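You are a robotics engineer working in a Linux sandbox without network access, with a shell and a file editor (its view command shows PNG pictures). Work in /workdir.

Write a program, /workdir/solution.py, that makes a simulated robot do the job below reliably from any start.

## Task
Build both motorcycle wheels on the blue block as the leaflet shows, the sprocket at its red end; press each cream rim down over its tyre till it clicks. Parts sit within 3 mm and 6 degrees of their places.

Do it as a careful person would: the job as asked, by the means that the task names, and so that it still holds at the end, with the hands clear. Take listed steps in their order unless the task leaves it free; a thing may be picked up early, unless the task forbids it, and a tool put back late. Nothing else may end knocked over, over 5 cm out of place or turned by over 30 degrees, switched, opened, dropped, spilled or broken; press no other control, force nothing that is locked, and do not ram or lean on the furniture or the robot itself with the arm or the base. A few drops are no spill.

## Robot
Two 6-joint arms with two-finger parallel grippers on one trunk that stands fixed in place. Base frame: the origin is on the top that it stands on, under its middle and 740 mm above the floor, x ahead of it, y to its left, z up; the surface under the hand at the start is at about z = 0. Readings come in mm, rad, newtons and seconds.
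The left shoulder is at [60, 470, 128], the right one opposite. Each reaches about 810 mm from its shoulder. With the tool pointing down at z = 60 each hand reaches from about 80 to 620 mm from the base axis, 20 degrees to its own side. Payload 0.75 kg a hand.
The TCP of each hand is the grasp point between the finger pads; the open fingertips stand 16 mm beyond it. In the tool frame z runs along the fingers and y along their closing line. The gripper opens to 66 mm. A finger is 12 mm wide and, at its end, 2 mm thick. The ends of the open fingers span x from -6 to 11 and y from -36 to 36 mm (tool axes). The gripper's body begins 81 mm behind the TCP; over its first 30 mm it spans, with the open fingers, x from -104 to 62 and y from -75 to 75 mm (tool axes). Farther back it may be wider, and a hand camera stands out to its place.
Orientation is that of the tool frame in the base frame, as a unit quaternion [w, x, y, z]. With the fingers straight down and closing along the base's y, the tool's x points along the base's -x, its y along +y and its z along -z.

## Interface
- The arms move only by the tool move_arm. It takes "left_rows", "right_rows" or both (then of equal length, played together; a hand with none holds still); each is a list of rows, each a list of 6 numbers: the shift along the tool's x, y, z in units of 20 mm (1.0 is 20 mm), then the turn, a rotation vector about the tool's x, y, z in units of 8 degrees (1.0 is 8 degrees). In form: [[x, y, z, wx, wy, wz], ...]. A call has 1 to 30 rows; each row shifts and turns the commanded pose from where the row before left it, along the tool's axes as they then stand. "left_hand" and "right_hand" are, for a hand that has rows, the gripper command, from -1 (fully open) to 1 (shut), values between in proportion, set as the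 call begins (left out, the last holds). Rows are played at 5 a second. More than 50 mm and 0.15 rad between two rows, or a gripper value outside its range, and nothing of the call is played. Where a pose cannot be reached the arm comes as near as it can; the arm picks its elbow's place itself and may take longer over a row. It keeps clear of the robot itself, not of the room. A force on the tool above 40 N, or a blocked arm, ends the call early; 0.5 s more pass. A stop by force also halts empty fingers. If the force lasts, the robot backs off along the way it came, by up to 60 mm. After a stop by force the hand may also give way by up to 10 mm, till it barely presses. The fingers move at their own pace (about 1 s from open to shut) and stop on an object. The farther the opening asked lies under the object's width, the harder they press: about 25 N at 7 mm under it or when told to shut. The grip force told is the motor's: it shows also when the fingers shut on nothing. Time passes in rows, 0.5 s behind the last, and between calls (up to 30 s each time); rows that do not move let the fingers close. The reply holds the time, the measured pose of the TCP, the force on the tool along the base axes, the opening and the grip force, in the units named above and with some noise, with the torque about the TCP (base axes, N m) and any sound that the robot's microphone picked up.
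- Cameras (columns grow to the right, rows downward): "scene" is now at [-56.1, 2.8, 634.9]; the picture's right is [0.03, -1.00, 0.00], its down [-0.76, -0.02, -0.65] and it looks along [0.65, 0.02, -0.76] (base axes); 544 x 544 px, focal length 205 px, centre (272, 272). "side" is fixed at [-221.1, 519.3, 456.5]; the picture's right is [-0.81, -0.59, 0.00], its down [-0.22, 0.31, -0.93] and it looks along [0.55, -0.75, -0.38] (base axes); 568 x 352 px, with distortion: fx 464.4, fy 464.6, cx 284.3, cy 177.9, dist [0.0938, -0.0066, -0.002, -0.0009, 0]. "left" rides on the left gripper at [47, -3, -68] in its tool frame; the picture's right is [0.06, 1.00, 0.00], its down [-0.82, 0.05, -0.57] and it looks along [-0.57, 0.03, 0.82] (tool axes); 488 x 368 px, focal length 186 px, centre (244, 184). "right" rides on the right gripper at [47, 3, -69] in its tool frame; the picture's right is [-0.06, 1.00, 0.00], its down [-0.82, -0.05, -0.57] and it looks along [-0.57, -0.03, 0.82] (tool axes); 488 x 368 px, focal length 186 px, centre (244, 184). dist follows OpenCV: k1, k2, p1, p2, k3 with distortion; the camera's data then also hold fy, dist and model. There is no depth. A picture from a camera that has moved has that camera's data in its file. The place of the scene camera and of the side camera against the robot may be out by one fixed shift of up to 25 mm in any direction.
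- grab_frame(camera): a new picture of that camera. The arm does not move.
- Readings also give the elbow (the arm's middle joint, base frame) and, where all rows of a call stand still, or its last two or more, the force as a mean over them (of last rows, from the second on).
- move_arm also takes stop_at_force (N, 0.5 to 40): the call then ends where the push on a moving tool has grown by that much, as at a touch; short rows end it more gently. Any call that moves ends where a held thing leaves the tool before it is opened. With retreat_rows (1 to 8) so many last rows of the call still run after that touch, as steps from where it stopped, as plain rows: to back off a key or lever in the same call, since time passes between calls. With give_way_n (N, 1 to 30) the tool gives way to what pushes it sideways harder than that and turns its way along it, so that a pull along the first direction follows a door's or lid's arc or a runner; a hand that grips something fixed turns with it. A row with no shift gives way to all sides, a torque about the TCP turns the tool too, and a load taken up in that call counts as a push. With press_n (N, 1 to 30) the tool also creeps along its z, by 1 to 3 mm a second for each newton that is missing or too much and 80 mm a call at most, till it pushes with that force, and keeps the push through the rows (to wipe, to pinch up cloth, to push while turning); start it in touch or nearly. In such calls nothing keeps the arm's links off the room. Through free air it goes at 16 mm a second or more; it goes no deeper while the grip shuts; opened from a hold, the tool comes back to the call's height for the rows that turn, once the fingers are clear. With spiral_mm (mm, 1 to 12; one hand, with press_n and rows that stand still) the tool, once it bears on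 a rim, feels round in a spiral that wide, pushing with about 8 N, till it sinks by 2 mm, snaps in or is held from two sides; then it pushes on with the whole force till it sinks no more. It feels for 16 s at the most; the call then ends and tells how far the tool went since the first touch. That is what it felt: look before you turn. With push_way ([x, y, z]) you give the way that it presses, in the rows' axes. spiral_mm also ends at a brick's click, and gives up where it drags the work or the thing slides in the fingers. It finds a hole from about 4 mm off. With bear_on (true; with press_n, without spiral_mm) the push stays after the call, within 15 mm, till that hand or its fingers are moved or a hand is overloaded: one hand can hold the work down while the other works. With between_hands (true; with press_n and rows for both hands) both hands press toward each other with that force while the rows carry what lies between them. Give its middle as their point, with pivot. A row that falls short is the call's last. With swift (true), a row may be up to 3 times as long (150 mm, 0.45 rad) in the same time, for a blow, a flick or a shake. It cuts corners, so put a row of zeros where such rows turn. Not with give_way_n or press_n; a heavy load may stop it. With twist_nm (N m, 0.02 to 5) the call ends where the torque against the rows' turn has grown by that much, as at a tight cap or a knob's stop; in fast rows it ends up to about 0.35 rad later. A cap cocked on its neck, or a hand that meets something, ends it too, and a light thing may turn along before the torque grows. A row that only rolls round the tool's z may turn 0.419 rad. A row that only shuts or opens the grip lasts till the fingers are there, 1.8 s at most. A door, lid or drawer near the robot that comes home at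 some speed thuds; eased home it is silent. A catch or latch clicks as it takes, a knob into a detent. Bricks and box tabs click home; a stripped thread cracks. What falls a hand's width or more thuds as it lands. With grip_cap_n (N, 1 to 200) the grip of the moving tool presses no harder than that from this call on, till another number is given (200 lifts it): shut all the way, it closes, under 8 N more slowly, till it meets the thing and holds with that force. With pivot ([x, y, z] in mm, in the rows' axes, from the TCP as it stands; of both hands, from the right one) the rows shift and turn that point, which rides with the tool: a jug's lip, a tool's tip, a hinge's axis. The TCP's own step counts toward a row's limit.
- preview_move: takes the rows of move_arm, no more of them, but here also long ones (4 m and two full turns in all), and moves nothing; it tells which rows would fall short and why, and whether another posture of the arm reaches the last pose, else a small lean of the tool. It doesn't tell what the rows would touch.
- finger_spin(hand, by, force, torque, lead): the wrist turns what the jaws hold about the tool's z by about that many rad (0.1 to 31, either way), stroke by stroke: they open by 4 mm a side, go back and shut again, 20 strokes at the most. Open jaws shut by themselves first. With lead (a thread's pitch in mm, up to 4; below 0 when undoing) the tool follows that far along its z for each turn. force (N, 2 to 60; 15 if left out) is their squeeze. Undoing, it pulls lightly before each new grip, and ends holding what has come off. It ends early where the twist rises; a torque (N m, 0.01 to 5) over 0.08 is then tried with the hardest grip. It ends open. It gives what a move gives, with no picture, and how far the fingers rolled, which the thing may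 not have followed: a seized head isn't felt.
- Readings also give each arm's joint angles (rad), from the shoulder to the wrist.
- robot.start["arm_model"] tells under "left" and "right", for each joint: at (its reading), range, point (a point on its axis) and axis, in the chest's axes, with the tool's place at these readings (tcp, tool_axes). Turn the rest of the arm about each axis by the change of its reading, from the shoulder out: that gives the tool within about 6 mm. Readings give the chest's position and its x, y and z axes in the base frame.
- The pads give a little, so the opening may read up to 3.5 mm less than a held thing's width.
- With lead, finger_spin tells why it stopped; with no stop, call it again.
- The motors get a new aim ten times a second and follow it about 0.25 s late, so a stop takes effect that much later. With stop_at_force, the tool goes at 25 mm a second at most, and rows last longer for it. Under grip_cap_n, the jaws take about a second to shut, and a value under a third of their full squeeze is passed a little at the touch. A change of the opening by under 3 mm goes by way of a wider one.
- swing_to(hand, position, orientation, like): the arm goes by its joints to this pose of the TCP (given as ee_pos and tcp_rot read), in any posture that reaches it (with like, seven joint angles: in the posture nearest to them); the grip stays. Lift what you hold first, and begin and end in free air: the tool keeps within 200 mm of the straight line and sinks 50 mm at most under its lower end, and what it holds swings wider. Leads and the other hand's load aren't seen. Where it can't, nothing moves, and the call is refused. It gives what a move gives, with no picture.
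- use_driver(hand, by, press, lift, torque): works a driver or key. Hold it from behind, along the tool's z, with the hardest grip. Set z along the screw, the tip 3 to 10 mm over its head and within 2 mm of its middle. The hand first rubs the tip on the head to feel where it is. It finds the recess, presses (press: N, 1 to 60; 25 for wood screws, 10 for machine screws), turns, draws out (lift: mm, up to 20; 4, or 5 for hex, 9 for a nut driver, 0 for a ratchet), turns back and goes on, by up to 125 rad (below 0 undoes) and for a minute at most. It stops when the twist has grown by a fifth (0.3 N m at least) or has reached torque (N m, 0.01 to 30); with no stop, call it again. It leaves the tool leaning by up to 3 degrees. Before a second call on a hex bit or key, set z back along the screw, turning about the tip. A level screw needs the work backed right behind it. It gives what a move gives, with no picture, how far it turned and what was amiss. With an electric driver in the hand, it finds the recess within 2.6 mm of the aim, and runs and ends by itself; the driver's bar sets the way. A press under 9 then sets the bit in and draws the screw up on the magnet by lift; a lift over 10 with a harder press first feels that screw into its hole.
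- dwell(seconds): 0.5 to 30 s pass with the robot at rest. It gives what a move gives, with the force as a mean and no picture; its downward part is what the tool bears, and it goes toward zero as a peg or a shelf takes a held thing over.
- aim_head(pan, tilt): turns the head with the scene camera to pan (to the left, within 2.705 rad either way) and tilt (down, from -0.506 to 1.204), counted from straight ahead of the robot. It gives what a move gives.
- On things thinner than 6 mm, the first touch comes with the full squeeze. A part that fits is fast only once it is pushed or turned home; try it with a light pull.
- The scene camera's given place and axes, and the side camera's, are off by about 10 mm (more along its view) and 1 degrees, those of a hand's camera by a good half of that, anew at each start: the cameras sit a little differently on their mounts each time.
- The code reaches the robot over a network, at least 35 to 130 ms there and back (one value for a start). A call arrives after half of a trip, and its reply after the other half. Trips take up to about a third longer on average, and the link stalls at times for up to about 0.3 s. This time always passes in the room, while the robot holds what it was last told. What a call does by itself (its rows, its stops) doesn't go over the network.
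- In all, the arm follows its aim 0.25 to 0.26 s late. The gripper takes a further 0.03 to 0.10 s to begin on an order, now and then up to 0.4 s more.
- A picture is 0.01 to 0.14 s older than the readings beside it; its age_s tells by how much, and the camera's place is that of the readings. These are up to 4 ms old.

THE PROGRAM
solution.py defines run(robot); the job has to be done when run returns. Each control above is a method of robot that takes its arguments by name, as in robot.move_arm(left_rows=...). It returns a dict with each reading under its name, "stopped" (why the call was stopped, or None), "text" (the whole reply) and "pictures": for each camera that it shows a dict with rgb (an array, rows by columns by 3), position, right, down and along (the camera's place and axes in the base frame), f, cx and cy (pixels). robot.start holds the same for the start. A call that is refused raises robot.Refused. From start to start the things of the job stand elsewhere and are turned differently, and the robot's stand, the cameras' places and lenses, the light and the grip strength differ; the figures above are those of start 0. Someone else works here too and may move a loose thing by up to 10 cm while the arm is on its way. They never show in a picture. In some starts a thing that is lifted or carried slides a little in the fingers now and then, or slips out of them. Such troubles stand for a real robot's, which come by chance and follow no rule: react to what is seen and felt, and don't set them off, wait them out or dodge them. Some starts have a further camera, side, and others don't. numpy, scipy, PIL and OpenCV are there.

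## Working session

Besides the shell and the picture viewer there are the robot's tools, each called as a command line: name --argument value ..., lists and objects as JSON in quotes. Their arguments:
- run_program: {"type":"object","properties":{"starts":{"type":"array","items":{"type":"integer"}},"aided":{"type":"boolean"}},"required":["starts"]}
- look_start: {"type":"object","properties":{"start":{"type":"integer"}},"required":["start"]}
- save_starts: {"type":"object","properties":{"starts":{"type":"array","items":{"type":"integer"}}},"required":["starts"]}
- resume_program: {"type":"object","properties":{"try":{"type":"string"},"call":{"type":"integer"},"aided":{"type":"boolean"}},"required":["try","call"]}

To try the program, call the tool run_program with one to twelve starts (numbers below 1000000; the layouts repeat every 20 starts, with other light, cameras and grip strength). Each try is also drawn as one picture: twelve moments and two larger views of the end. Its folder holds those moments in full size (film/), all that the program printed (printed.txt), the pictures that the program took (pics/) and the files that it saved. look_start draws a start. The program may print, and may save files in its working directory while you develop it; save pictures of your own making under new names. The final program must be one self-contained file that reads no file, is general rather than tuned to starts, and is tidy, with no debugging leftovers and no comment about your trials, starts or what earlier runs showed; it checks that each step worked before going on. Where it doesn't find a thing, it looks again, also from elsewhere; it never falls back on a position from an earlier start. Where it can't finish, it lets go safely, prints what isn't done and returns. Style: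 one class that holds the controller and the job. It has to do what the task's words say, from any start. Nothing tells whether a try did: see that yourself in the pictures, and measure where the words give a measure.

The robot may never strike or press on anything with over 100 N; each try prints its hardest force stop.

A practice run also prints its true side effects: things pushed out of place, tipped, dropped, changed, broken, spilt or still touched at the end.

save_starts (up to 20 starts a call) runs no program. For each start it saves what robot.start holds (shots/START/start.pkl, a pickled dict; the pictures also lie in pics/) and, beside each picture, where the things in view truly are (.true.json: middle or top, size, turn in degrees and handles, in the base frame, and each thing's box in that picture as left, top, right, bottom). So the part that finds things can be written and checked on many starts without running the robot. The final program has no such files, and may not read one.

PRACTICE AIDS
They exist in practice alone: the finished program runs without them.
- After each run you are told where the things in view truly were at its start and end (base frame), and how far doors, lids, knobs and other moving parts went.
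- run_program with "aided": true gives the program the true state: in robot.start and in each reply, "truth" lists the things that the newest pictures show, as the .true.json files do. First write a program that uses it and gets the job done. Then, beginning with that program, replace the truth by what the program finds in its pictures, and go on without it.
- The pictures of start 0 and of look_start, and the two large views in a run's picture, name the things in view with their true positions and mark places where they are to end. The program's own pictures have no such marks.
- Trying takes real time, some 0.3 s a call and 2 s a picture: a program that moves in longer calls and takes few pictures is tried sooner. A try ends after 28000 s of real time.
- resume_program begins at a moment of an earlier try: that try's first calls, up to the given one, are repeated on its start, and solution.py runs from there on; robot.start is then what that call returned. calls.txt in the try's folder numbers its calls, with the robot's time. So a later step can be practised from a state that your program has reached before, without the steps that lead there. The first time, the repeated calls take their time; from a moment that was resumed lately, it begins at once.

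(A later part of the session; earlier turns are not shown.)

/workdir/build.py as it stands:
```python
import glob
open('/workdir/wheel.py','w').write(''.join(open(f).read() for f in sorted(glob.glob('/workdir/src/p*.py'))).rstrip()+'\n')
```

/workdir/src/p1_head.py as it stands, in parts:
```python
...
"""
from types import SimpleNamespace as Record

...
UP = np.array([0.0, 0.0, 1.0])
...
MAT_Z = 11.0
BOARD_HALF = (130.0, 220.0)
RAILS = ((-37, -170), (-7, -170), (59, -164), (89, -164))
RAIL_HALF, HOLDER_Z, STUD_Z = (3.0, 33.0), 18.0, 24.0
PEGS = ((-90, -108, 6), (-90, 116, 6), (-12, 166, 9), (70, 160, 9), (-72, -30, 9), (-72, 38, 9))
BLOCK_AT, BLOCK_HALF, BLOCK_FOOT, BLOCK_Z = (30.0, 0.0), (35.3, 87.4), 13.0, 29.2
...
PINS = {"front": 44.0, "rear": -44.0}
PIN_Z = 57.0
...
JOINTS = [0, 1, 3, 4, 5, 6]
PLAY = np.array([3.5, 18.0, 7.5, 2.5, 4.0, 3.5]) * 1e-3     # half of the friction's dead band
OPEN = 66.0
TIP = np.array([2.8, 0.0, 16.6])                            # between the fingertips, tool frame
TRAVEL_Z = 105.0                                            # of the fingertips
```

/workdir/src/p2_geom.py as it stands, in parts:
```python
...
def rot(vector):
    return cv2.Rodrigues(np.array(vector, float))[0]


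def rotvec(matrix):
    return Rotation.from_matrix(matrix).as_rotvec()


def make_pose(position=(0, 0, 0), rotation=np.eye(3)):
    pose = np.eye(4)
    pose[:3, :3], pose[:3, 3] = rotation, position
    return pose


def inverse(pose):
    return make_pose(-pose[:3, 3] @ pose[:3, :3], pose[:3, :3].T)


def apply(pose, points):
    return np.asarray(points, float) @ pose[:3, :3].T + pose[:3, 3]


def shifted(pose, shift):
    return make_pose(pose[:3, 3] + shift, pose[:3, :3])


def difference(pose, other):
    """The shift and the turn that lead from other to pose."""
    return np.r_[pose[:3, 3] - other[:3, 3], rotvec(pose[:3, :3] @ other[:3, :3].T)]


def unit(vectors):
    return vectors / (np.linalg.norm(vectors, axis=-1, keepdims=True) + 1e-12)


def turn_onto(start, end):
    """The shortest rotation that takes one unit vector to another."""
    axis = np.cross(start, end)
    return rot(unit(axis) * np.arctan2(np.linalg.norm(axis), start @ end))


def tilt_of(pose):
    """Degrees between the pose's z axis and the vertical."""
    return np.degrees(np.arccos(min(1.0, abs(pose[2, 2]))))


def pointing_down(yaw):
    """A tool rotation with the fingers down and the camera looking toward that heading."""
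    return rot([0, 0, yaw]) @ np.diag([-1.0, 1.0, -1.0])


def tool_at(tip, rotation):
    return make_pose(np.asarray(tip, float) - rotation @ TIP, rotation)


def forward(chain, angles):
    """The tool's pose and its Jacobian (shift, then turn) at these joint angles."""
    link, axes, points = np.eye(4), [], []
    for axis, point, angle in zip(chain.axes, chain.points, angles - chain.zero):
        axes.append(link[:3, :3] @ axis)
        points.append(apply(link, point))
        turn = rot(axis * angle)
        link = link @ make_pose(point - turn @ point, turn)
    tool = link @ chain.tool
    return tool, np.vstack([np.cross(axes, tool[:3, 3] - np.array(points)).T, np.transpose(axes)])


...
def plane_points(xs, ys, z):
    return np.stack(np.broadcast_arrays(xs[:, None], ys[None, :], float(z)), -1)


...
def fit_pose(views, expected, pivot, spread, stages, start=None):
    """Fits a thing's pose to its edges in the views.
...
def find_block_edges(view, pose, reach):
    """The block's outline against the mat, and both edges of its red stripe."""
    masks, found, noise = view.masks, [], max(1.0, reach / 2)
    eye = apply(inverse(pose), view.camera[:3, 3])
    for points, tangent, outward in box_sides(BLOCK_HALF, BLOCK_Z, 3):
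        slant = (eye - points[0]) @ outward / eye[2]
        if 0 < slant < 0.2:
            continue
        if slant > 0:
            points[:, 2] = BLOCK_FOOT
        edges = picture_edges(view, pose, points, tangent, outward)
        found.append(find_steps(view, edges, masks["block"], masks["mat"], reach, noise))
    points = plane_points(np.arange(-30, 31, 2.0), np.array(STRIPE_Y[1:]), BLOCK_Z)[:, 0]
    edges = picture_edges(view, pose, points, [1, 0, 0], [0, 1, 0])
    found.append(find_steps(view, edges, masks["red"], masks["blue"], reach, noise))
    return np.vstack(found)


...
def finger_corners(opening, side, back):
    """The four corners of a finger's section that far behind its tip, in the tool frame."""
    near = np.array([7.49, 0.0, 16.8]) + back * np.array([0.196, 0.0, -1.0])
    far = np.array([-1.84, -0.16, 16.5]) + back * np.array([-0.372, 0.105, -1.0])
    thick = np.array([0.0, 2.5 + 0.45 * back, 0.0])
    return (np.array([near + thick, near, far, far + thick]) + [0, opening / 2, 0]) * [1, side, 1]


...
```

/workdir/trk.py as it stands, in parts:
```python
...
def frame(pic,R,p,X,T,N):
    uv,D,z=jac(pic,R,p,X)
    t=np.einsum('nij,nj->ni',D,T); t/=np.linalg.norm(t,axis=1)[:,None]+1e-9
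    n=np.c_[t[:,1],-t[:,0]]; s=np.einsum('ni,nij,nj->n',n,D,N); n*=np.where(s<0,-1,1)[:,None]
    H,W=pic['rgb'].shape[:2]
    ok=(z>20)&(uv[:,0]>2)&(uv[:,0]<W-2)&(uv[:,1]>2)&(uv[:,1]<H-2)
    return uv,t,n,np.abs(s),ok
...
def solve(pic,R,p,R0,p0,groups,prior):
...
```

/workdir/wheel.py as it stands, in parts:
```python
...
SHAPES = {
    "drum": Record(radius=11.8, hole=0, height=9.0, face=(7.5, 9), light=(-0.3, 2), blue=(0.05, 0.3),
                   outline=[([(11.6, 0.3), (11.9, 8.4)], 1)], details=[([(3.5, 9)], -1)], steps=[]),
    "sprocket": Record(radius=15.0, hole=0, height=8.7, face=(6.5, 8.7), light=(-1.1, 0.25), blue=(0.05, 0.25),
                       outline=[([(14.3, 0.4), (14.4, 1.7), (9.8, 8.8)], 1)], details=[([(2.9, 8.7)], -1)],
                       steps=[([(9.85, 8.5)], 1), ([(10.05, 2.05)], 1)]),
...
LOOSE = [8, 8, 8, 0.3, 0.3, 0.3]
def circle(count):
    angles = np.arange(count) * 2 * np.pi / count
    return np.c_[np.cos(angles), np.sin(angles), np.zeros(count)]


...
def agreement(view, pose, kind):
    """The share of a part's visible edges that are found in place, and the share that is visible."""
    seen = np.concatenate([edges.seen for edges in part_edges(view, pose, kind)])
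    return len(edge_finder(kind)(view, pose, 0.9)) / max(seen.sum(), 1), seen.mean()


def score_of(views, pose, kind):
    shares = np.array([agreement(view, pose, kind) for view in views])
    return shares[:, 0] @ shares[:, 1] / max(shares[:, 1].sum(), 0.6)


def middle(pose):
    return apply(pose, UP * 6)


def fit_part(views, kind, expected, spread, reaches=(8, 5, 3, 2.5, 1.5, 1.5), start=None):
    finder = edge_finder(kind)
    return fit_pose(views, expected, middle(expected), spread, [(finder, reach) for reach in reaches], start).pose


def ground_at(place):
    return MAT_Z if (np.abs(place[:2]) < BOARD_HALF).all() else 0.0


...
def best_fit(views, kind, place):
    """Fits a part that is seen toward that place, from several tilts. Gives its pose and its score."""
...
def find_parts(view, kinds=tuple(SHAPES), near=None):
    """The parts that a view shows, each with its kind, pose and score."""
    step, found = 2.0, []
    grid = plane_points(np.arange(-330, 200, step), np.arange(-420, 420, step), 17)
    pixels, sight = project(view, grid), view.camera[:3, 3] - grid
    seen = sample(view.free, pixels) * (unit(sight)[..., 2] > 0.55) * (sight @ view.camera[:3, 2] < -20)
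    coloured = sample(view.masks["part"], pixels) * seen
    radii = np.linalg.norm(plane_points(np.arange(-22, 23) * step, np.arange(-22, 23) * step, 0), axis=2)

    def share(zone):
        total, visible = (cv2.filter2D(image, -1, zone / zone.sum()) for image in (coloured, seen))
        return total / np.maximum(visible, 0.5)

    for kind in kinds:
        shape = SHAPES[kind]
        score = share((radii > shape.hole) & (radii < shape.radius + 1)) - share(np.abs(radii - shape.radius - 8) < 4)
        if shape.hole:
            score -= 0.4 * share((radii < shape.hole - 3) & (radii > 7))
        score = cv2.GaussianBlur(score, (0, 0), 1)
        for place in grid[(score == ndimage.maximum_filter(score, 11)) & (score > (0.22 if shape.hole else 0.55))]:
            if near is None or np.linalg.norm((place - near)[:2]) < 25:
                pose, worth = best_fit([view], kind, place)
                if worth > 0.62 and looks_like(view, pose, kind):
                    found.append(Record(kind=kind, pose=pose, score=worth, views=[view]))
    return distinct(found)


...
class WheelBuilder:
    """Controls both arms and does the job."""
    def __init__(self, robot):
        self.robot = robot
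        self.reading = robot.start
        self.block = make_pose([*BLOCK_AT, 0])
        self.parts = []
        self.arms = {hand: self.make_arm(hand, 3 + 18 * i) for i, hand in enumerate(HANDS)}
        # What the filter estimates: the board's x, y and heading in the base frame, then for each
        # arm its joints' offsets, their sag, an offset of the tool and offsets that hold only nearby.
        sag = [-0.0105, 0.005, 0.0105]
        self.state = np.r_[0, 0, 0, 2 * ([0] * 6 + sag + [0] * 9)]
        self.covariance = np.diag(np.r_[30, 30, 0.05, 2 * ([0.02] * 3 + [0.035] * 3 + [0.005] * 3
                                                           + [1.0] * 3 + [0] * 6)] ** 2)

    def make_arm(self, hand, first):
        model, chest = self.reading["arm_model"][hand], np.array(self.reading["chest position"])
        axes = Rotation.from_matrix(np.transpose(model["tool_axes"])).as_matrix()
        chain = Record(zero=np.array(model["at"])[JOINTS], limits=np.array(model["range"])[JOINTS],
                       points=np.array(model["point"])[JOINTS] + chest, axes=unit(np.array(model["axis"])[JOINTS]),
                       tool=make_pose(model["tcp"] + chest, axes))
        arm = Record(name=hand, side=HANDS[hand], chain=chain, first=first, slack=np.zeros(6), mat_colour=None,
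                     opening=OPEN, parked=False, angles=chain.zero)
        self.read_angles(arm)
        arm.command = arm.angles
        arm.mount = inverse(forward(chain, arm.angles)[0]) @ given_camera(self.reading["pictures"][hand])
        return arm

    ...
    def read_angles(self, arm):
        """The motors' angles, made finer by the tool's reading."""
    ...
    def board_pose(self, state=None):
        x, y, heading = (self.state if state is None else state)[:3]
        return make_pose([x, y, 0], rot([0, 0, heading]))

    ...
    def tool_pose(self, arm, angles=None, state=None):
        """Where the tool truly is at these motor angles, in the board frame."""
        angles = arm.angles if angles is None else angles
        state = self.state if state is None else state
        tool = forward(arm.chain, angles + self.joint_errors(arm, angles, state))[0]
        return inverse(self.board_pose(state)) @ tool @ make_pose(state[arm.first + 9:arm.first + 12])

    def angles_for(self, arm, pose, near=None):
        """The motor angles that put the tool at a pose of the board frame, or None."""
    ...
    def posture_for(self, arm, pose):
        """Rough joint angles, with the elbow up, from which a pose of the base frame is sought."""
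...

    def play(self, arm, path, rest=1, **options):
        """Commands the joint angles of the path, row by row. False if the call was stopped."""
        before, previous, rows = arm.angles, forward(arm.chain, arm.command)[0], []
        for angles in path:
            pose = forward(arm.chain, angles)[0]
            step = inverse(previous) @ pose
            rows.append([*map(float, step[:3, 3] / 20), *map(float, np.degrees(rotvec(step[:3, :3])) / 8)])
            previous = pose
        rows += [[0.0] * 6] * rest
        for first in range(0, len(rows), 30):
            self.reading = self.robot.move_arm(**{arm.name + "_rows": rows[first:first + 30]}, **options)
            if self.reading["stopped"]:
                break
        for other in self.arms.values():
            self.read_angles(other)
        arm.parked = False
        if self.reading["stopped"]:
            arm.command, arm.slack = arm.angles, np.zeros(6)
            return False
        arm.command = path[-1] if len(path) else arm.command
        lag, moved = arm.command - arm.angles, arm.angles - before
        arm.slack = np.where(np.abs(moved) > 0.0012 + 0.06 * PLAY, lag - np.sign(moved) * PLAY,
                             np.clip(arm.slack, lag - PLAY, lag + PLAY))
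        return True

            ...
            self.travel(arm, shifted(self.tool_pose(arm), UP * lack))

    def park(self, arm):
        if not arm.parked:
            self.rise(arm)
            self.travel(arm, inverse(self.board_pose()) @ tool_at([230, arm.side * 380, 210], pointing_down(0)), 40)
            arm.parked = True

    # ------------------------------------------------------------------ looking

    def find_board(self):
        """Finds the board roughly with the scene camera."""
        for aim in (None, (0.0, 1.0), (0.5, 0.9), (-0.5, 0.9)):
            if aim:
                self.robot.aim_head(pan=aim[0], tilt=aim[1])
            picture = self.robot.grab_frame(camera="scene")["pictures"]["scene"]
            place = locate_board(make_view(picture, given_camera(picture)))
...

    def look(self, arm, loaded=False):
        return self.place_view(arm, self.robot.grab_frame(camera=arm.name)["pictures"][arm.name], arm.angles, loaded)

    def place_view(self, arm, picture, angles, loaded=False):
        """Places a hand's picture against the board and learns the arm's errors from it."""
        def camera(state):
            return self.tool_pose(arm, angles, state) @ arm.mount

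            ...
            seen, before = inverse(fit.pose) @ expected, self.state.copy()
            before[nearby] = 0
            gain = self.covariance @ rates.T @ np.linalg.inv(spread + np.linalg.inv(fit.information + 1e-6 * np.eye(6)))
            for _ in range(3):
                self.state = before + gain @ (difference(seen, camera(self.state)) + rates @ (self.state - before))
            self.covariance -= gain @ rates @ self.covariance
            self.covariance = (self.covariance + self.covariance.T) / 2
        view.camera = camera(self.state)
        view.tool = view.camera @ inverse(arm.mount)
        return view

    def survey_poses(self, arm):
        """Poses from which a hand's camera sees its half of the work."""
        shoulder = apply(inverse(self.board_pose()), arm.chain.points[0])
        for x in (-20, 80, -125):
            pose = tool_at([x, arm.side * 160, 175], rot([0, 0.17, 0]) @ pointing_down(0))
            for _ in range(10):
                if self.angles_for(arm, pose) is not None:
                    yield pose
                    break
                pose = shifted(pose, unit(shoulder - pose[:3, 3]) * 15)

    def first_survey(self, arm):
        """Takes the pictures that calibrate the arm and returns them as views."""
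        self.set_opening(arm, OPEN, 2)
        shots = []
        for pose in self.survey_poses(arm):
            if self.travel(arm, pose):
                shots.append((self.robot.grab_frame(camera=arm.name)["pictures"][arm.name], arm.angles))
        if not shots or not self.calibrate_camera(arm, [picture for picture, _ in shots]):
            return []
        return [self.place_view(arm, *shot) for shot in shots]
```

```bash
cd /workdir; python3 - <<'EOF'
s=open('src/p1_head.py').read()
s=s.replace('''PLAY = np.array([3.5, 18.0, 7.5, 2.5, 4.0, 3.5]) * 1e-3     # half of the friction's dead band
''','''PLAY = np.array([2.8, 20.0, 6.5, 2.3, 3.2, 2.5]) * 1e-3     # half of the friction's dead band
SCATTER = np.array([0.8, 1.2, 2.0, 2.2, 2.7, 2.5]) * 1e-3   # of the place where a joint comes to rest
STIFFNESS = np.array([100, 110, 230, 30, 40, 10]) * 1e3     # N mm / rad
''').replace("TRAVEL_Z = 105.0 ","TRAVEL_Z = 85.0  ")
s+='''
# For each part: the width that is gripped, the opening before that, and the fingertips' height on it.
GRIPS = {"drum": (23.4, 35, 2.8), "sprocket": (19.8, 31, 3.8), "core": (42, 53, 4.0),
         "tyre": (62, OPEN, 2.8), "rim": (12.5, 23, 6.5)}
# The leaflet's steps: the part, the pin, and the height of the part's underside when it is home.
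STEPS = ((("drum", "front", BLOCK_Z),), (("sprocket", "rear", BLOCK_Z),),
         (("core", "front", 38.2), ("core", "rear", 38.2)),
         (("tyre", "front", 40.2), ("tyre", "rear", 40.2)),
         (("rim", "front", 48.2), ("rim", "rear", 48.2)))
'''
open('src/p1_head.py','w').write(s)

s=open('src/p2_geom.py').read()
s=s.replace('''        if 0 < slant < 0.2:
''','''        if 0 < slant < 0.2 or (slant < -0.5 and outward[1] < 0):
''')
open('src/p2_geom.py','w').write(s)

s=open('src/p4_ctrl.py').read()
s=s.replace('''        self.block = make_pose([*BLOCK_AT, 0])
        self.parts = []
''','''        self.block, self.block_doubt = make_pose([*BLOCK_AT, 0]), np.diag([0.3, 0.3, 0.003]) ** 2
        self.parts = []
        self.stacks = {pin: [] for pin in PINS}
        self.clicks = 0
''')
s=s.replace('''first=first, slack=np.zeros(6), mat_colour=None,
                     opening=OPEN, parked=False, angles=chain.zero)''','''first=first, mat_colour=None,
                     parked=False, load=None, held=None)''')
a=s.index("    def play("); b=s.index("    # ------------------------------------------------------------------ looking")
s=s[:a]+'''    def play(self, arm, path, rest=1, touching=False, **options):
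        """Commands the joint angles of the path, row by row. False if the call was stopped.

        The command cannot be read, so it is inferred from how the joints follow it.
        """
        before, previous, rows = arm.angles, forward(arm.chain, arm.command)[0], []
        for angles in path:
            pose = forward(arm.chain, angles)[0]
            step = inverse(previous) @ pose
            rows.append([*map(float, step[:3, 3] / 20), *map(float, np.degrees(rotvec(step[:3, :3])) / 8)])
            previous = pose
        rows += [[0.0] * 6] * rest
        for first in range(0, len(rows), 30):
            self.reading = self.robot.move_arm(**{arm.name + "_rows": rows[first:first + 30]}, **options)
            self.clicks += "click" in self.reading["text"]
            if self.reading["stopped"]:
                break
        for other in self.arms.values():
            self.read_angles(other)
        arm.parked = False
        if self.reading["stopped"]:
            arm.command = arm.angles
            return False
        lead, moved = (path[-1] if len(path) else arm.command) - arm.angles, arm.angles - before
        if not touching:
            likely = np.where(np.abs(moved) > 0.0012 + 0.06 * PLAY, np.sign(moved) * PLAY,
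                              np.clip(lead, -PLAY - SCATTER, PLAY + SCATTER))
            lead += (likely - lead) * (1.0 if np.abs(likely - lead).max() > 0.03 else 0.65)
        arm.command = arm.angles + lead
        return True

    def route(self, arm, pose, speed=30.0, begin=None):
        """The joint angles along a straight line to the pose, or None if it is out of reach."""
        goal = self.angles_for(arm, pose)
        if goal is None:
            return None
        begin = arm.angles if begin is None else begin
        start, path = self.tool_pose(arm, begin), []
        count = int(max(np.linalg.norm(pose[:3, 3] - start[:3, 3]) / speed, np.abs(goal - begin).sum() / 0.2,
                        np.abs(goal - begin).max() / 0.11, np.linalg.norm(difference(pose, start)[3:]) / 0.11)) + 1
        for share in np.arange(1, count + 1) / count:
            angles = begin + (goal - begin) * share
            on_line = make_pose(start[:3, 3] + (pose[:3, 3] - start[:3, 3]) * share, self.tool_pose(arm, angles)[:3, :3])
            straight = self.angles_for(arm, on_line, angles)
            path.append(angles if straight is None else straight)
        return np.array(path)

    def follow(self, arm, path):
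        """Moves through the joint angles, each joint led by its dead band. False if it was stopped."""
        if path is None:
            return False
        ways = np.clip(np.diff(path, axis=0, prepend=[arm.angles]) / 0.002, -1, 1)
        path = path + ways * PLAY * 0.9
        if np.abs(path[0] - arm.command).max() > 0.03:
            path = np.vstack([arm.angles + ways[0] * PLAY * 0.9, path])
        return self.play(arm, path, rest=2)

    def travel(self, arm, pose, speed=30.0):
        return self.follow(arm, self.route(arm, pose, speed))

    def jacobian(self, arm, point):
        """How a point of the tool frame moves with the joints, in the board frame."""
        jacobian = np.kron(np.eye(2), self.board_pose()[:3, :3].T) @ forward(arm.chain, arm.angles)[1]
        jacobian[:3] += np.cross(jacobian[3:].T, self.tool_pose(arm)[:3, :3] @ point).T
        return jacobian

    def nudge(self, arm, pose, point=TIP, push=None):
        """One small step that brings a point of the tool frame to where it is in the pose.

        Joints that would add more scatter than they gain are left alone. With push, the point
        also bears down with so many newtons.
        """
        jacobian, weights = self.jacobian(arm, point), np.array([1, 1, 0.5, 30, 30, 15])
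        rows, error = jacobian * weights[:, None], self.miss(arm, pose, point) * weights
        lead = np.clip(arm.command - arm.angles, -PLAY, PLAY)
        best = (np.inf, None)
        for choice in range(64):
            used = (choice >> np.arange(6)) & 1 > 0
            step = np.zeros(6)
            step[used] = np.linalg.solve(rows[:, used].T @ rows[:, used] + 100 * np.eye(used.sum()), rows[:, used].T @ error)
            crossing = np.abs(np.sign(step) * PLAY - lead) * used
            doubt = np.linalg.norm(rows, axis=0) * (0.08 * crossing + 0.5 * SCATTER * used)
            cost = np.sum((error - rows @ step) ** 2) + np.sum(doubt ** 2)
            if cost < best[0]:
                best = (cost, step)
        step = best[1]
        lead = np.where(step != 0, np.sign(step) * PLAY, 0.7 * lead) - (push or 0) * jacobian[2] / STIFFNESS
        return self.play(arm, [arm.angles + step + lead], touching=push is not None)

    def miss(self, arm, pose, point=TIP):
        return difference(pose @ make_pose(point), self.tool_pose(arm) @ make_pose(point))

    def settle(self, arm, pose, within, point=TIP, height=1.2, tries=12):
        """Nudges until the point is that near to its place sideways and in height."""
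        for count in range(tries):
            miss, patience = self.miss(arm, pose, point), 1 + max(0, count - 4) * 0.1
            if np.hypot(*miss[:2]) < within * patience and abs(miss[2]) < height * patience and np.linalg.norm(miss[3:]) < 0.025:
                return True
            if not self.nudge(arm, pose, point):
                return False
        return np.linalg.norm(self.miss(arm, pose, point)[:3]) < 2 * (within + height)

    def lower(self, arm, pose, point, force):
        """Feels its way down to the pose with at most that force. Gives the height that is left."""
        push = 0.0
        for _ in range(30):
            left = -self.miss(arm, pose, point)[2]
            if left < 0.6 or push > force:
                break
            step = min(left, 2.5)
            if not self.nudge(arm, shifted(pose, UP * (left - step)), point, push):
                break
            gain = left + self.miss(arm, pose, point)[2]
            push = max(0.0, push + (force / 4 if gain < 0.3 * step else 0.4 * (step - gain) - 0.3))
        return -self.miss(arm, pose, point)[2]

    def set_opening(self, arm, opening, rows=6):
        self.play(arm, [], rest=rows, touching=True, **{arm.name + "_hand": float(np.clip(1 - 2 * opening / OPEN, -1, 1))})

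    def rise(self, arm, height=TRAVEL_Z):
        lack = height - self.tip(arm)[2]
        return lack < 6 or self.travel(arm, shifted(self.tool_pose(arm), UP * lack))

    def go_over(self, arm, pose):
        """Goes to a pose at the height of travel or over it, round what stands tall in the way."""
        if not self.rise(arm):
            return False
        pose = shifted(pose, UP * max(0, TRAVEL_Z - apply(pose, TIP)[2]))
        path, tall = self.route(arm, pose), self.tall_things()
        if path is not None and min(room(self.tool_pose(arm, angles), OPEN, tall) for angles in path) < -3:
            middle_way = apply(inverse(self.board_pose()), [230, arm.side * 170, TRAVEL_Z + 15])
            if not all(self.travel(arm, tool_at(middle_way, turned[:3, :3])) for turned in (self.tool_pose(arm), pose)):
                return False
            path = self.route(arm, pose)
        return self.follow(arm, path)

    def park(self, arm):
        if not arm.parked:
            self.go_over(arm, inverse(self.board_pose()) @ tool_at([250, arm.side * 400, 210], pointing_down(0)))
            arm.parked = True

    def take_over(self, arm):
        """Clears the other arm out of this one's way."""
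        for other in self.arms.values():
            if other is not arm:
                self.park(other)

'''+s[b:]
s=s.replace('''    def look(self, arm, loaded=False):
        return self.place_view(arm, self.robot.grab_frame(camera=arm.name)["pictures"][arm.name], arm.angles, loaded)
''','''    def look(self, arm, loaded=False):
        self.reading = self.robot.grab_frame(camera=arm.name)
        self.read_angles(arm)
        return self.place_view(arm, self.reading["pictures"][arm.name], arm.angles, loaded)
''')
s=s.replace('''        view.tool = view.camera @ inverse(arm.mount)
        return view
''','''        view.tool = view.camera @ inverse(arm.mount)
        if view.tracked:
            self.track_block(view)
        return view

    def track_block(self, view):
        """Follows the block, which lies loose on the mat."""
        free = [0, 1, 5]
        fit = fit_pose([view], self.block, self.block[:3, 3], [4, 4, 0.01, 1e-4, 1e-4, 0.05],
                       [(find_block_edges, reach) for reach in (12, 6, 3, 1.5, 1.5)])
        if (np.abs(fit.errors) < 0.8).sum() < 45:
            return
        change = difference(fit.pose, self.block)[free]
        noise = 4 * np.linalg.inv(fit.information[np.ix_(free, free)] + np.diag([0.01, 0.01, 10])) + np.diag([0.4, 0.4, 0.004]) ** 2
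        if change @ np.linalg.solve(self.block_doubt + noise, change) > 14:
            self.block_doubt = self.block_doubt + np.outer(change, change) + np.diag([1, 1, 0.01]) ** 2
        gain = self.block_doubt @ np.linalg.inv(self.block_doubt + noise)
        x, y, turn = gain @ change
        self.block = make_pose(self.block[:3, 3] + [x, y, 0], rot([0, 0, turn]) @ self.block[:3, :3])
        self.block_doubt = self.block_doubt - gain @ self.block_doubt
''')
open('src/p4_ctrl.py','w').write(s)
EOF
cat > src/p3b_room.py <<'EOF'


# ---------------------------------------------------------------------------------- free room

def solid(pose, top, half=(0, 0), radius=0.0):
    """All that lies under a level rectangle, which is widened by the radius."""
    return Record(into=inverse(pose), top=top, half=half, radius=radius)


def part_solid(part):
    return solid(part.pose, SHAPES[part.kind].height, radius=SHAPES[part.kind].radius)


def gaps(points, solids):
    """Each point's distance from the nearest solid."""
    nearest = np.inf
    for thing in solids:
        local = apply(thing.into, points)
        aside = np.linalg.norm(np.maximum(np.abs(local[..., :2]) - thing.half, 0), axis=-1) - thing.radius
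        nearest = np.minimum(nearest, np.maximum(aside, local[..., 2] - thing.top))
    return nearest


@cache
def gripper_points(opening):
    """Points on the fingers, the camera and the gripper's body, and the room that each one needs."""
    points = []
    for back in (0, 3, 6, 10, 15, 21, 28, 36, 45, 55, 66, 80):
        for side in (1, -1):
            corners = finger_corners(opening, side, back)
            for share in np.linspace(0, 1, 2 + back // 20, endpoint=False):
                points.append(corners + share * (np.roll(corners, 1, axis=0) - corners))
    points.append(plane_points(np.linspace(25, 75, 5), np.linspace(-25, 25, 5), -52).reshape(-1, 3))
    body = plane_points(np.linspace(-104, 62, 12), np.linspace(-75, 75, 11), -81)
    points += [body.reshape(-1, 3), np.vstack([body[0], body[-1], body[:, 0], body[:, -1]]) - UP * 40]
    points = np.vstack(points)
    return points, 1.0 + 0.08 * (TIP[2] - points[:, 2])


def room(tool, opening, solids):
    """How much more room than it needs the gripper has at that pose."""
    points, needed = gripper_points(opening)
    return (gaps(apply(tool, points), solids) - needed).min()
EOF
sed -i 's/^from types import SimpleNamespace as Record/from functools import cache\nfrom types import SimpleNamespace as Record/' src/p1_head.py
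cat > src/p5_job.py <<'EOF'

    # ------------------------------------------------------------------ what lies where

    def pin(self, name, height=0.0):
        return apply(self.block, [0, PINS[name], height])

    def tall_things(self):
        """The leaflet, the camera's pole and the arms' own bases."""
        base = inverse(self.board_pose())
        return [solid(make_pose([150, 0, 0], rot([0, -1.1, 0])), 0, (400, 400)),
                solid(base @ make_pose([25, 0, 0], rot([0, -0.17, 0])), 700, radius=42)] + [
                solid(base @ make_pose(arm.chain.points[0] * [1, 1, 0]), 200, radius=66) for arm in self.arms.values()]

    def fixtures(self):
        """What stands on the mat and the table, but for the loose parts."""
        things = [solid(make_pose([x, y, 0]), HOLDER_Z, RAIL_HALF) for x, y in RAILS]
        for x, y, radius in PEGS:
            things += [solid(make_pose([x, y, 0]), HOLDER_Z, radius=radius), solid(make_pose([x, y, 0]), STUD_Z, radius=2.5)]
        return things + [solid(self.block, BLOCK_Z, np.add(BLOCK_HALF, 0.7))] + self.tall_things()

    def obstacles(self, ignored=None):
        """All solids but for one part, or one pin with its stack."""
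        things = [solid(np.eye(4), 0, (2000, 2000)), solid(np.eye(4), MAT_Z, BOARD_HALF)] + self.fixtures()
        for pin, stack in self.stacks.items():
            if pin != ignored:
                things.append(solid(make_pose(self.pin(pin)), PIN_Z, radius=2.5))
                things += [solid(make_pose(self.pin(pin, height)), SHAPES[kind].height, radius=SHAPES[kind].radius)
                           for kind, height in stack]
        return things + [part_solid(part) for part in self.parts if part is not ignored]

    def note_parts(self, view):
        """Brings the list of loose parts up to date with a view."""
        def gone(part):
            sight = view.camera[:3, 3] - part.pose[:3, 3]
            return (np.linalg.norm(sight) < 280 and unit(sight)[2] > 0.75 and agreement(view, part.pose, part.kind)[1] > 0.95
                    and best_fit([view], part.kind, middle(part.pose))[1] < 0.55)

        confirmed = []
        for found in find_parts(view):
            place = middle(found.pose)
            if any(np.linalg.norm((place - self.pin(pin))[:2]) < 22 and stack for pin, stack in self.stacks.items()):
                continue
            known = [part for part in self.parts if np.linalg.norm((middle(part.pose) - place)[:2]) < 26]
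            same = [part for part in known if part.kind == found.kind]
            if same:
                self.refine(same[0], view, found.pose)
                confirmed.append(same[0])
            elif all(found.score > part.score or gone(part) for part in known):
                self.parts = [part for part in self.parts if part not in known] + [found]
                confirmed.append(found)
        self.parts = [part for part in self.parts if part in confirmed or not gone(part)]

    def refine(self, part, view, seen):
        """Adds a view to what is known of a part; older views count only while they agree with it."""
        views = [old for old in part.views[-4:] if old.tracked and view.tracked] + [view]
        alone = score_of([view], seen, part.kind)
        fits = [fit_part(views, part.kind, make_pose(middle(start) - UP * 6), LOOSE, (3, 2.5, 1.5, 1.5), start)
                for start in (seen, part.pose)]
        pose = max(fits, key=lambda pose: score_of(views, pose, part.kind))
        if score_of([view], pose, part.kind) > 0.85 * alone and score_of(views, pose, part.kind) > 0.75 * alone:
            part.pose, part.views = pose, views
        elif nearness(view, seen) < 1.3 * nearness(part.views[-1], seen):
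            part.pose, part.views = seen, [view]
        part.score = max(part.score, alone)

    def survey(self, arm, places):
        self.take_over(arm)
        for pose in self.survey_poses(arm, places):
            if self.go_over(arm, pose):
                self.note_parts(self.look(arm))

    # ------------------------------------------------------------------ planning

    def best_pose(self, arm, options, openings, solids):
        """Of (cost, tool pose) options, the cheapest one that has room and is within reach."""
        ranked = []
        for cost, pose in options:
            spare = min(room(pose, opening, solids) for opening in openings)
            if spare > 0:
                roll = self.posture_for(arm, self.board_pose() @ pose)[5]
                ranked.append((cost + 0.25 * roll ** 2 + 0.5 * max(0, 3 - spare) ** 2, pose))
        for cost, pose in sorted(ranked, key=lambda option: option[0]):
            angles = self.angles_for(arm, shifted(pose, UP * max(0, TRAVEL_Z + 3 - apply(pose, TIP)[2])))
            if angles is not None and self.angles_for(arm, pose) is not None:
                return Record(pose=pose, cost=cost + 2 * max(0, 1 - angles[2]))
        return None

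    def headings(self, arm, kind, steady):
        """(cost, heading) for the tool: near the present one if it should keep that."""
        now = np.arctan2(*-self.tool_pose(arm)[1::-1, 0])
        return [(steady * abs(turn), now + turn) for turn in np.radians(np.arange(-180, 180, 10))]

    def plan_grasp(self, arm, part, steady=0.0):
        width, opening, height = GRIPS[part.kind]
        upright = turn_onto(UP, part.pose[:3, 2])
        for leans, price in (((0,), 0), ((0.2, -0.2), 2), ((0.4, -0.4), 4)):
            options = []
            for cost, heading in self.headings(arm, part.kind, steady):
                for lean in leans:
                    for higher in (0, 1.5):
                        tip = apply(part.pose, UP * (height + higher + 3 * abs(lean)))
                        options.append((price + cost + higher, tool_at(tip, upright @ pointing_down(heading) @ rot([0, lean, 0]))))
            grasp = self.best_pose(arm, options, (width, opening), self.obstacles(part))
            if grasp:
                return grasp
        return None

    def plan_setting(self, arm, kind, held, place, solids, steady=0.3):
        """The best pose of the tool that has the held part level with its underside at the place."""
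        options = [(cost, carrying(pointing_down(heading), held, place)) for cost, heading in self.headings(arm, kind, steady)]
        return self.best_pose(arm, options, GRIPS[kind][:2], solids)

    def plan_rest(self, arm, kind, held):
        """A free, flat place to put a part down where the other hand, or else this one, can take it."""
        radius, things = SHAPES[kind].radius, self.fixtures() + [part_solid(part) for part in self.parts]
        shoulders = apply(inverse(self.board_pose()), [other.chain.points[0] for other in self.arms.values()])
        places = []
        for place in plane_points(np.arange(-230, 111, 10.0), np.arange(-200, 201, 10.0), 0).reshape(-1, 3):
            place[2], beyond = ground_at(place), (np.abs(place[:2]) - BOARD_HALF).max()
            free = gaps(place + UP * 2 + circle(16) * (radius + 6), things).min()
            if free > 0.5 and gaps(place + UP * 2, things) > radius - 2 and not 4 - radius < beyond < radius + 8:
                reach = np.linalg.norm((shoulders - place)[:, :2], axis=1).max()
                places.append((max(reach, 520) - 3 * min(free, 6) + 10 * (beyond > 0), place))
        for _, place in sorted(places, key=lambda option: option[0])[:40]:
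            plan = self.plan_setting(arm, kind, held, place, self.obstacles())
            trial = Record(kind=kind, pose=make_pose(place))
            if plan and all(self.plan_grasp(other, trial) for other in self.arms.values()):
                return Record(pose=plan.pose, place=place)
        return None

    def plan_job(self, tasks):
        """The cheapest choice of task, part and hand, or None if there is none."""
        best = None
        for part in self.parts:
            for arm in self.arms.values():
                grasp = self.plan_grasp(arm, part) if part.kind == tasks[0][0] else None
                for kind, pin, height in tasks if grasp else ():
                    setting = self.plan_setting(arm, kind, inverse(grasp.pose) @ part.pose, self.pin(pin, height), self.obstacles(pin), 0)
                    cost = grasp.cost + (setting.cost if setting else 8) + 5 * (1 - part.score)
                    if best is None or cost < best.cost:
                        best = Record(cost=cost, arm=arm, part=part, task=(kind, pin, height), grasp=grasp)
        return best

    # ------------------------------------------------------------------ picking up

    def sight_part(self, arm, part, loaded=False):
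        """Measures a part anew from near. False if it is not where it was."""
        view = self.look(arm, loaded)
        pose = fit_part([view], part.kind, part.pose, [2, 2, 2, 0.05, 0.05, 0.05], (5, 3, 2.5, 1.5, 1.5))
        if score_of([view], pose, part.kind) < 0.75:
            pose = max([pose, best_fit([view], part.kind, middle(part.pose))[0]],
                       key=lambda pose: -1 if pose is None else score_of([view], pose, part.kind))
        if score_of([view], pose, part.kind) < 0.55 or np.linalg.norm(middle(pose) - middle(part.pose)) > 8:
            return False
        self.refine(part, view, pose)
        return True

    def pick(self, arm, part, grasp):
        """Takes a loose part into the hand and lifts it."""
        width, opening, height = GRIPS[part.kind]
        self.take_over(arm)
        for _ in range(3):
            hover = grasp.pose @ make_pose(-UP * 45)
            if not (self.go_over(arm, hover) and self.travel(arm, hover)):
                return False
            self.note_parts(self.look(arm))
            grasp = self.plan_grasp(arm, part, 1.0) if part in self.parts else None
            if grasp is None:
                return False
            if np.abs(self.miss(arm, grasp.pose @ make_pose(-UP * 45)) / np.repeat([15, 0.4], 3)).max() < 1:
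                break
        above = make_pose(-UP * (SHAPES[part.kind].height - height + 5))
        relative = inverse(part.pose) @ grasp.pose
        part_pose = part.pose
        self.travel(arm, grasp.pose @ above @ make_pose(-UP * 4), 15)
        if not self.sight_part(arm, part):
            return False
        grasp = self.plan_grasp(arm, part, 6.0)
        if grasp is None:
            return False
        self.set_opening(arm, opening, 3)
        if not self.settle(arm, grasp.pose @ above, 0.7):
            return False
        for share in (0.6, 0.3):
            self.nudge(arm, grasp.pose @ make_pose(above[:3, 3] * share))
        if not self.sight_part(arm, part):
            return False
        grasp = tool_at(apply(part.pose, UP * apply(inverse(part_pose), apply(grasp.pose, TIP))[2]), grasp.pose[:3, :3])
        if not self.settle(arm, grasp, 0.8, height=0.7):
            return False
        self.set_opening(arm, 0, 7)
        if not -4 < self.width(arm) - width < 1.5:
            self.set_opening(arm, opening)
            return False
        view = self.look(arm, True)
        pose = fit_part([view], part.kind, part.pose, [1.5, 1.5, 0.2, 0.02, 0.02, 0.02], (4, 2.5, 1.5, 1.5))
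        arm.load, arm.held = part.kind, inverse(view.tool) @ pose
        self.parts.remove(part)
        return self.travel(arm, shifted(self.tool_pose(arm), UP * 12), 3) and self.rise(arm)

    def check_load(self, arm, loaded=False):
        """Measures how the part lies in the fingers. False if it is no longer there."""
        if not -5 < self.width(arm) - GRIPS[arm.load][0] < 3:
            return False
        view = self.look(arm, loaded)
        expected = view.tool @ arm.held
        pose = fit_part([view], arm.load, expected, [1.5, 1.5, 0.3, 0.03, 0.03, 0.03], (4, 2.5, 1.5, 1.5))
        fits = [fit_part([view], arm.load, expected, [3, 3, 3, 0.15, 0.15, 0.15], start=start) for start in
                (expected, *(view.tool @ make_pose(TIP, rot([0, turn, 0])) @ make_pose(-TIP) @ arm.held for turn in (-0.25, 0.25)))]
        slid = max(fits, key=lambda pose: score_of([view], pose, arm.load))
        if score_of([view], slid, arm.load) > score_of([view], pose, arm.load) + 0.08:
            pose = slid
        arm.held = inverse(view.tool) @ pose
        return score_of([view], pose, arm.load) > 0.45

    # ------------------------------------------------------------------ putting down

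    def bring_over(self, arm, plan, place):
        """Carries the load until its underside is just over the place."""
        pose = carrying(plan[:3, :3], arm.held, place + UP * 10)
        if not (self.go_over(arm, pose) and self.check_load(arm)):
            return False
        return self.travel(arm, carrying(plan[:3, :3], arm.held, place + UP * 7), 10) and self.check_load(arm)

    def let_go(self, arm):
        """Opens the fingers, draws them off the part and looks back at it."""
        kind, arm.load = arm.load, None
        self.set_opening(arm, GRIPS[kind][1])
        self.travel(arm, self.tool_pose(arm) @ make_pose(-UP * 14), 3)
        self.travel(arm, shifted(self.tool_pose(arm), UP * 16))
        self.set_opening(arm, OPEN, 4)
        return self.look(arm)

    def put_down(self, arm):
        """Sets the load on a free place, to be gripped anew."""
        plan = self.plan_rest(arm, arm.load, arm.held)
        if not (plan and self.bring_over(arm, plan.pose, plan.place)):
            return False
        self.lower(arm, carrying(plan.pose[:3, :3], arm.held, plan.place - UP), arm.held[:3, 3], 2.0)
        self.note_parts(self.let_go(arm))
        return True

    def thread(self, arm, plan, pin, entry):
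        """Centres the load over the pin and lowers it until it is guided. False if it won't go on."""
        for _ in range(6):
            def at(height):
                return carrying(plan[:3, :3], arm.held, self.pin(pin, height))

            self.settle(arm, at(entry + 2.5), 0.6, arm.held[:3, 3])
            if not self.check_load(arm):
                return False
            self.settle(arm, at(entry + 2), 0.4, arm.held[:3, 3])
            if self.lower(arm, at(entry - 5), arm.held[:3, 3], 4.0) < 2:
                return True
            self.block_doubt += np.diag([0.5, 0.5, 0.005]) ** 2
            if not self.travel(arm, shifted(self.tool_pose(arm), UP * 8), 4):
                return False
        return False

    def mount(self, arm, pin, height):
        """Puts the load on the pin and lets it go there. False if that did not work."""
        kind = arm.load
        plan = self.plan_setting(arm, kind, arm.held, self.pin(pin, height), self.obstacles(pin))
        if plan is None:
            return self.put_down(arm) and False
        entry = self.stacks[pin][-1][1] + SHAPES["core"].height if kind == "tyre" else PIN_Z
        if not (self.bring_over(arm, plan.pose, self.pin(pin, PIN_Z)) and self.thread(arm, plan.pose, pin, entry)):
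            return False
        left = (self.tool_pose(arm) @ arm.held)[2, 3] - height
        if left > 6:
            self.travel(arm, shifted(self.tool_pose(arm), UP * (3.5 - left)), 3)
        left = (self.tool_pose(arm) @ arm.held)[2, 3] - height
        self.lower(arm, shifted(self.tool_pose(arm), UP * (-1.5 - left)), arm.held[:3, 3], 3.0)
        self.block_doubt += np.diag([0.3, 0.3, 0.003]) ** 2
        view = self.let_go(arm)
        pose = fit_part([view], kind, make_pose(self.pin(pin, height)), [2, 2, 2, 0.1, 0.1, 0.1], (4, 2.5, 1.5, 1.5))
        print(kind, pin, pose[:3, 3] - self.pin(pin), tilt_of(pose), score_of([view], pose, kind))
        self.stacks[pin].append((kind, height))
        return True

    # ------------------------------------------------------------------ the job

    def get_ready(self):
        for arm in self.arms.values():
            self.park(arm)
        if not self.find_board():
            return False
        for arm in self.arms.values():
            self.take_over(arm)
            for view in self.first_survey(arm):
                self.note_parts(view)
        return True

    def do_step(self, tasks):
        tasks = list(tasks)
        for _ in range(8):
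            plan = self.plan_job(tasks)
            if plan is None:
                for arm in self.arms.values():
                    self.survey(arm, SURVEY)
                continue
            if self.pick(plan.arm, plan.part, plan.grasp) and self.mount(plan.arm, *plan.task[1:]):
                tasks.remove(plan.task)
                if not tasks:
                    return True
            elif plan.arm.load:
                return False
            else:
                self.rise(plan.arm)
                self.set_opening(plan.arm, OPEN)
        return False

    def build(self):
        if self.get_ready():
            for tasks in STEPS:
                if not self.do_step(tasks):
                    break
        for arm in self.arms.values():
            self.park(arm)


def run(robot):
    WheelBuilder(robot).build()
EOF
python3 - <<'EOF'
s=open('/workdir/src/p4_ctrl.py').read()
s=s.replace('''    def survey_poses(self, arm):
        """Poses from which a hand's camera sees its half of the work."""''','''    def survey_poses(self, arm, places):
        """Poses from which a hand's camera sees what lies around these places of its side."""''').replace('''        for x in (-20, 80, -125):
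            pose = tool_at([x, arm.side * 160, 175],''','''        for x, y in places:
            pose = tool_at([x, arm.side * y, 175],''').replace("for pose in self.survey_poses(arm):\n            if self.travel(arm, pose):","for pose in self.survey_poses(arm, SURVEY):\n            if self.go_over(arm, pose):")
open('/workdir/src/p4_ctrl.py','w').write(s)
s=open('/workdir/src/p1_head.py').read()
s+='''SURVEY = ((-20, 160), (80, 160), (-125, 160))
'''
open('/workdir/src/p1_head.py','w').write(s)
s=open('/workdir/src/p2_geom.py').read()
s=s.replace('''def forward(chain''','''def carrying(rotation, held, place):
    """The tool's pose, turned about as given, that has the held part level and at the place."""
    rotation = turn_onto(rotation @ held[:3, 2], UP) @ rotation
    return make_pose(place - rotation @ held[:3, 3], rotation)


def forward(chain''')
open('/workdir/src/p2_geom.py','w').write(s)
s=open('/workdir/src/p3_parts.py').read()
s=s.replace('''def fit_part(''','''def nearness(view, pose):
    return np.linalg.norm(view.camera[:3, 3] - pose[:3, 3])


def fit_part(''')
s=s.replace("found.append(Record(kind=kind, pose=pose, score=worth, views=[view]))","found.append(Record(name=object(), kind=kind, pose=pose, score=worth, views=[view]))")
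open('/workdir/src/p3_parts.py','w').write(s)
EOF
ls src; python3 -c "
import glob; print(sorted(glob.glob('/workdir/src/p*.py')))"
cat > dev.py <<'EOF'
import sys,pickle,time,traceback; sys.path.insert(0,'/workdir')
import numpy as np
from wheel import *
np.set_printoptions(suppress=True,linewidth=200,precision=2)
KIND={'brake drum':'drum','chain sprocket':'sprocket','grey wheel core':'core','treaded tyre':'tyre','cream wheel rim':'rim'}
TRACE=['pick','mount','put_down','thread','lower','settle','check_load','sight_part','let_go','survey','plan_job','bring_over','press','inspect','recover','search','find_block']
class Logged(WheelBuilder):
    def __init__(s,robot):
        s.views=[]; s.plays=[]; s.tag=''; s.lines=[]; s.depth=0; super().__init__(robot)
    def say(s,*a): s.lines.append('%6.1f c%-4d v%-3d '%(s.reading['t'],s.robot._n,len(s.views))+'  '*s.depth+' '.join(str(round(x,2)) if isinstance(x,float) else str(x) for x in a))
    def place_view(s,arm,picture,angles,loaded=False):
        before=s.tool_pose(arm,angles)
        v=super().place_view(arm,picture,angles,loaded)
        v.n=len(s.views); v.innov=difference(v.tool,before)
        f=sys._getframe(2).f_code.co_name
        s.views.append(dict(tag=f,hand=arm.name,pic=picture,camera=v.camera,tool=v.tool,tracked=v.tracked,width=s.width(arm),mat_colour=v.mat_colour,innov=v.innov,truth=s.reading.get('truth'),board=s.state[:3].copy(),t=s.reading['t'],block=s.block,load=arm.load,held=arm.held,call=s.robot._n))
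        if not v.tracked or np.linalg.norm(v.innov[:3])>3: s.say('view',f,'tracked',v.tracked,v.innov[:3])
        return v
    def play(s,arm,path,rest=1,touching=False,**o):
        a0,c0,t0=arm.angles,arm.command,s.reading['t']
        r=super().play(arm,path,rest,touching,**o)
        R=s.reading
        s.plays.append(dict(hand=arm.name,a0=a0,c0=c0,a1=arm.angles,c1=arm.command,sent=path[-1] if len(path) else c0,n=len(path),rest=rest,t0=t0,t1=R['t'],by=sys._getframe(1).f_code.co_name,tip=s.tip(arm),force=R[arm.name+'_ft_force'],w=s.width(arm),o=o,stopped=R['stopped'],tag=s.tag,call=s.robot._n,touching=touching))
        extra={k:v for k,v in R.items() if not k.startswith(('left_','right_','chest','head')) and k not in('t','text','pictures','truth','stopped')}
        if R['stopped'] or extra: s.say('!!',R['stopped'],extra)
        return r
    def save(s):
        open('trace.txt','w').write('\n'.join(s.lines)+'\n')
        pickle.dump(dict(views=s.views,plays=s.plays,truth=s.robot.start.get('truth')),open('log.pkl','wb'))
def traced(name):
    f=getattr(WheelBuilder,name)
    def g(s,*a,**k):
        n=s.robot._n; big=name in('pick','mount','put_down','survey','press','recover','search')
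        if big: s.say(name,a[0].name if a else '',*[x.kind+str(middle(x.pose))+' tilt %.0f'%tilt_of(x.pose) if hasattr(x,'kind') else x for x in a[1:] if isinstance(x,str) or hasattr(x,'kind')]); s.depth+=1
        r=f(s,*a,**k)
        if big: s.depth-=1; s.say('->',r)
        elif name in('settle','lower'):
            pt=a[2] if name=='lower' else a[3] if len(a)>3 else TIP
            s.say(name,'n=%d'%(s.robot._n-n),r,'miss',s.miss(a[0],a[1],pt)[:3],'z',apply(s.tool_pose(a[0]),pt)[2])
        elif name=='check_load': h=a[0].held; s.say(name,r,'held',h[:3,3]-TIP,np.degrees(h[:2,2]),'w',s.width(a[0]),'block',s.block[:2,3]-BLOCK_AT,round(s.block[1,0]*44,2))
        elif name=='sight_part': p=a[1]; s.say(name,r,p.pose[:3,3],'tilt',tilt_of(p.pose),len(p.views))
        elif name=='plan_job': s.say(name,r and (r.arm.name,r.task,round(r.cost,1)),[(p.kind,middle(p.pose).round().astype(int).tolist()) for p in s.parts])
        elif name in('inspect','find_block'): s.say(name,r)
        return r
    setattr(Logged,name,g)
for n in TRACE:
    if hasattr(WheelBuilder,n): traced(n)
def run(robot):
    b=Logged(robot)
    try: b.build()
    finally: b.save()
EOF
cat > solution.py <<'EOF'
import sys; sys.path.insert(0,'/workdir')
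from dev import run
EOF
python3 build.py; python3 -c "import dev"
```

```text
p1_head.py
p2_geom.py
p3_parts.py
p3b_room.py
p4_ctrl.py
p5_job.py
['/workdir/src/p1_head.py', '/workdir/src/p2_geom.py', '/workdir/src/p3_parts.py', '/workdir/src/p3b_room.py', '/workdir/src/p4_ctrl.py', '/workdir/src/p5_job.py']
```

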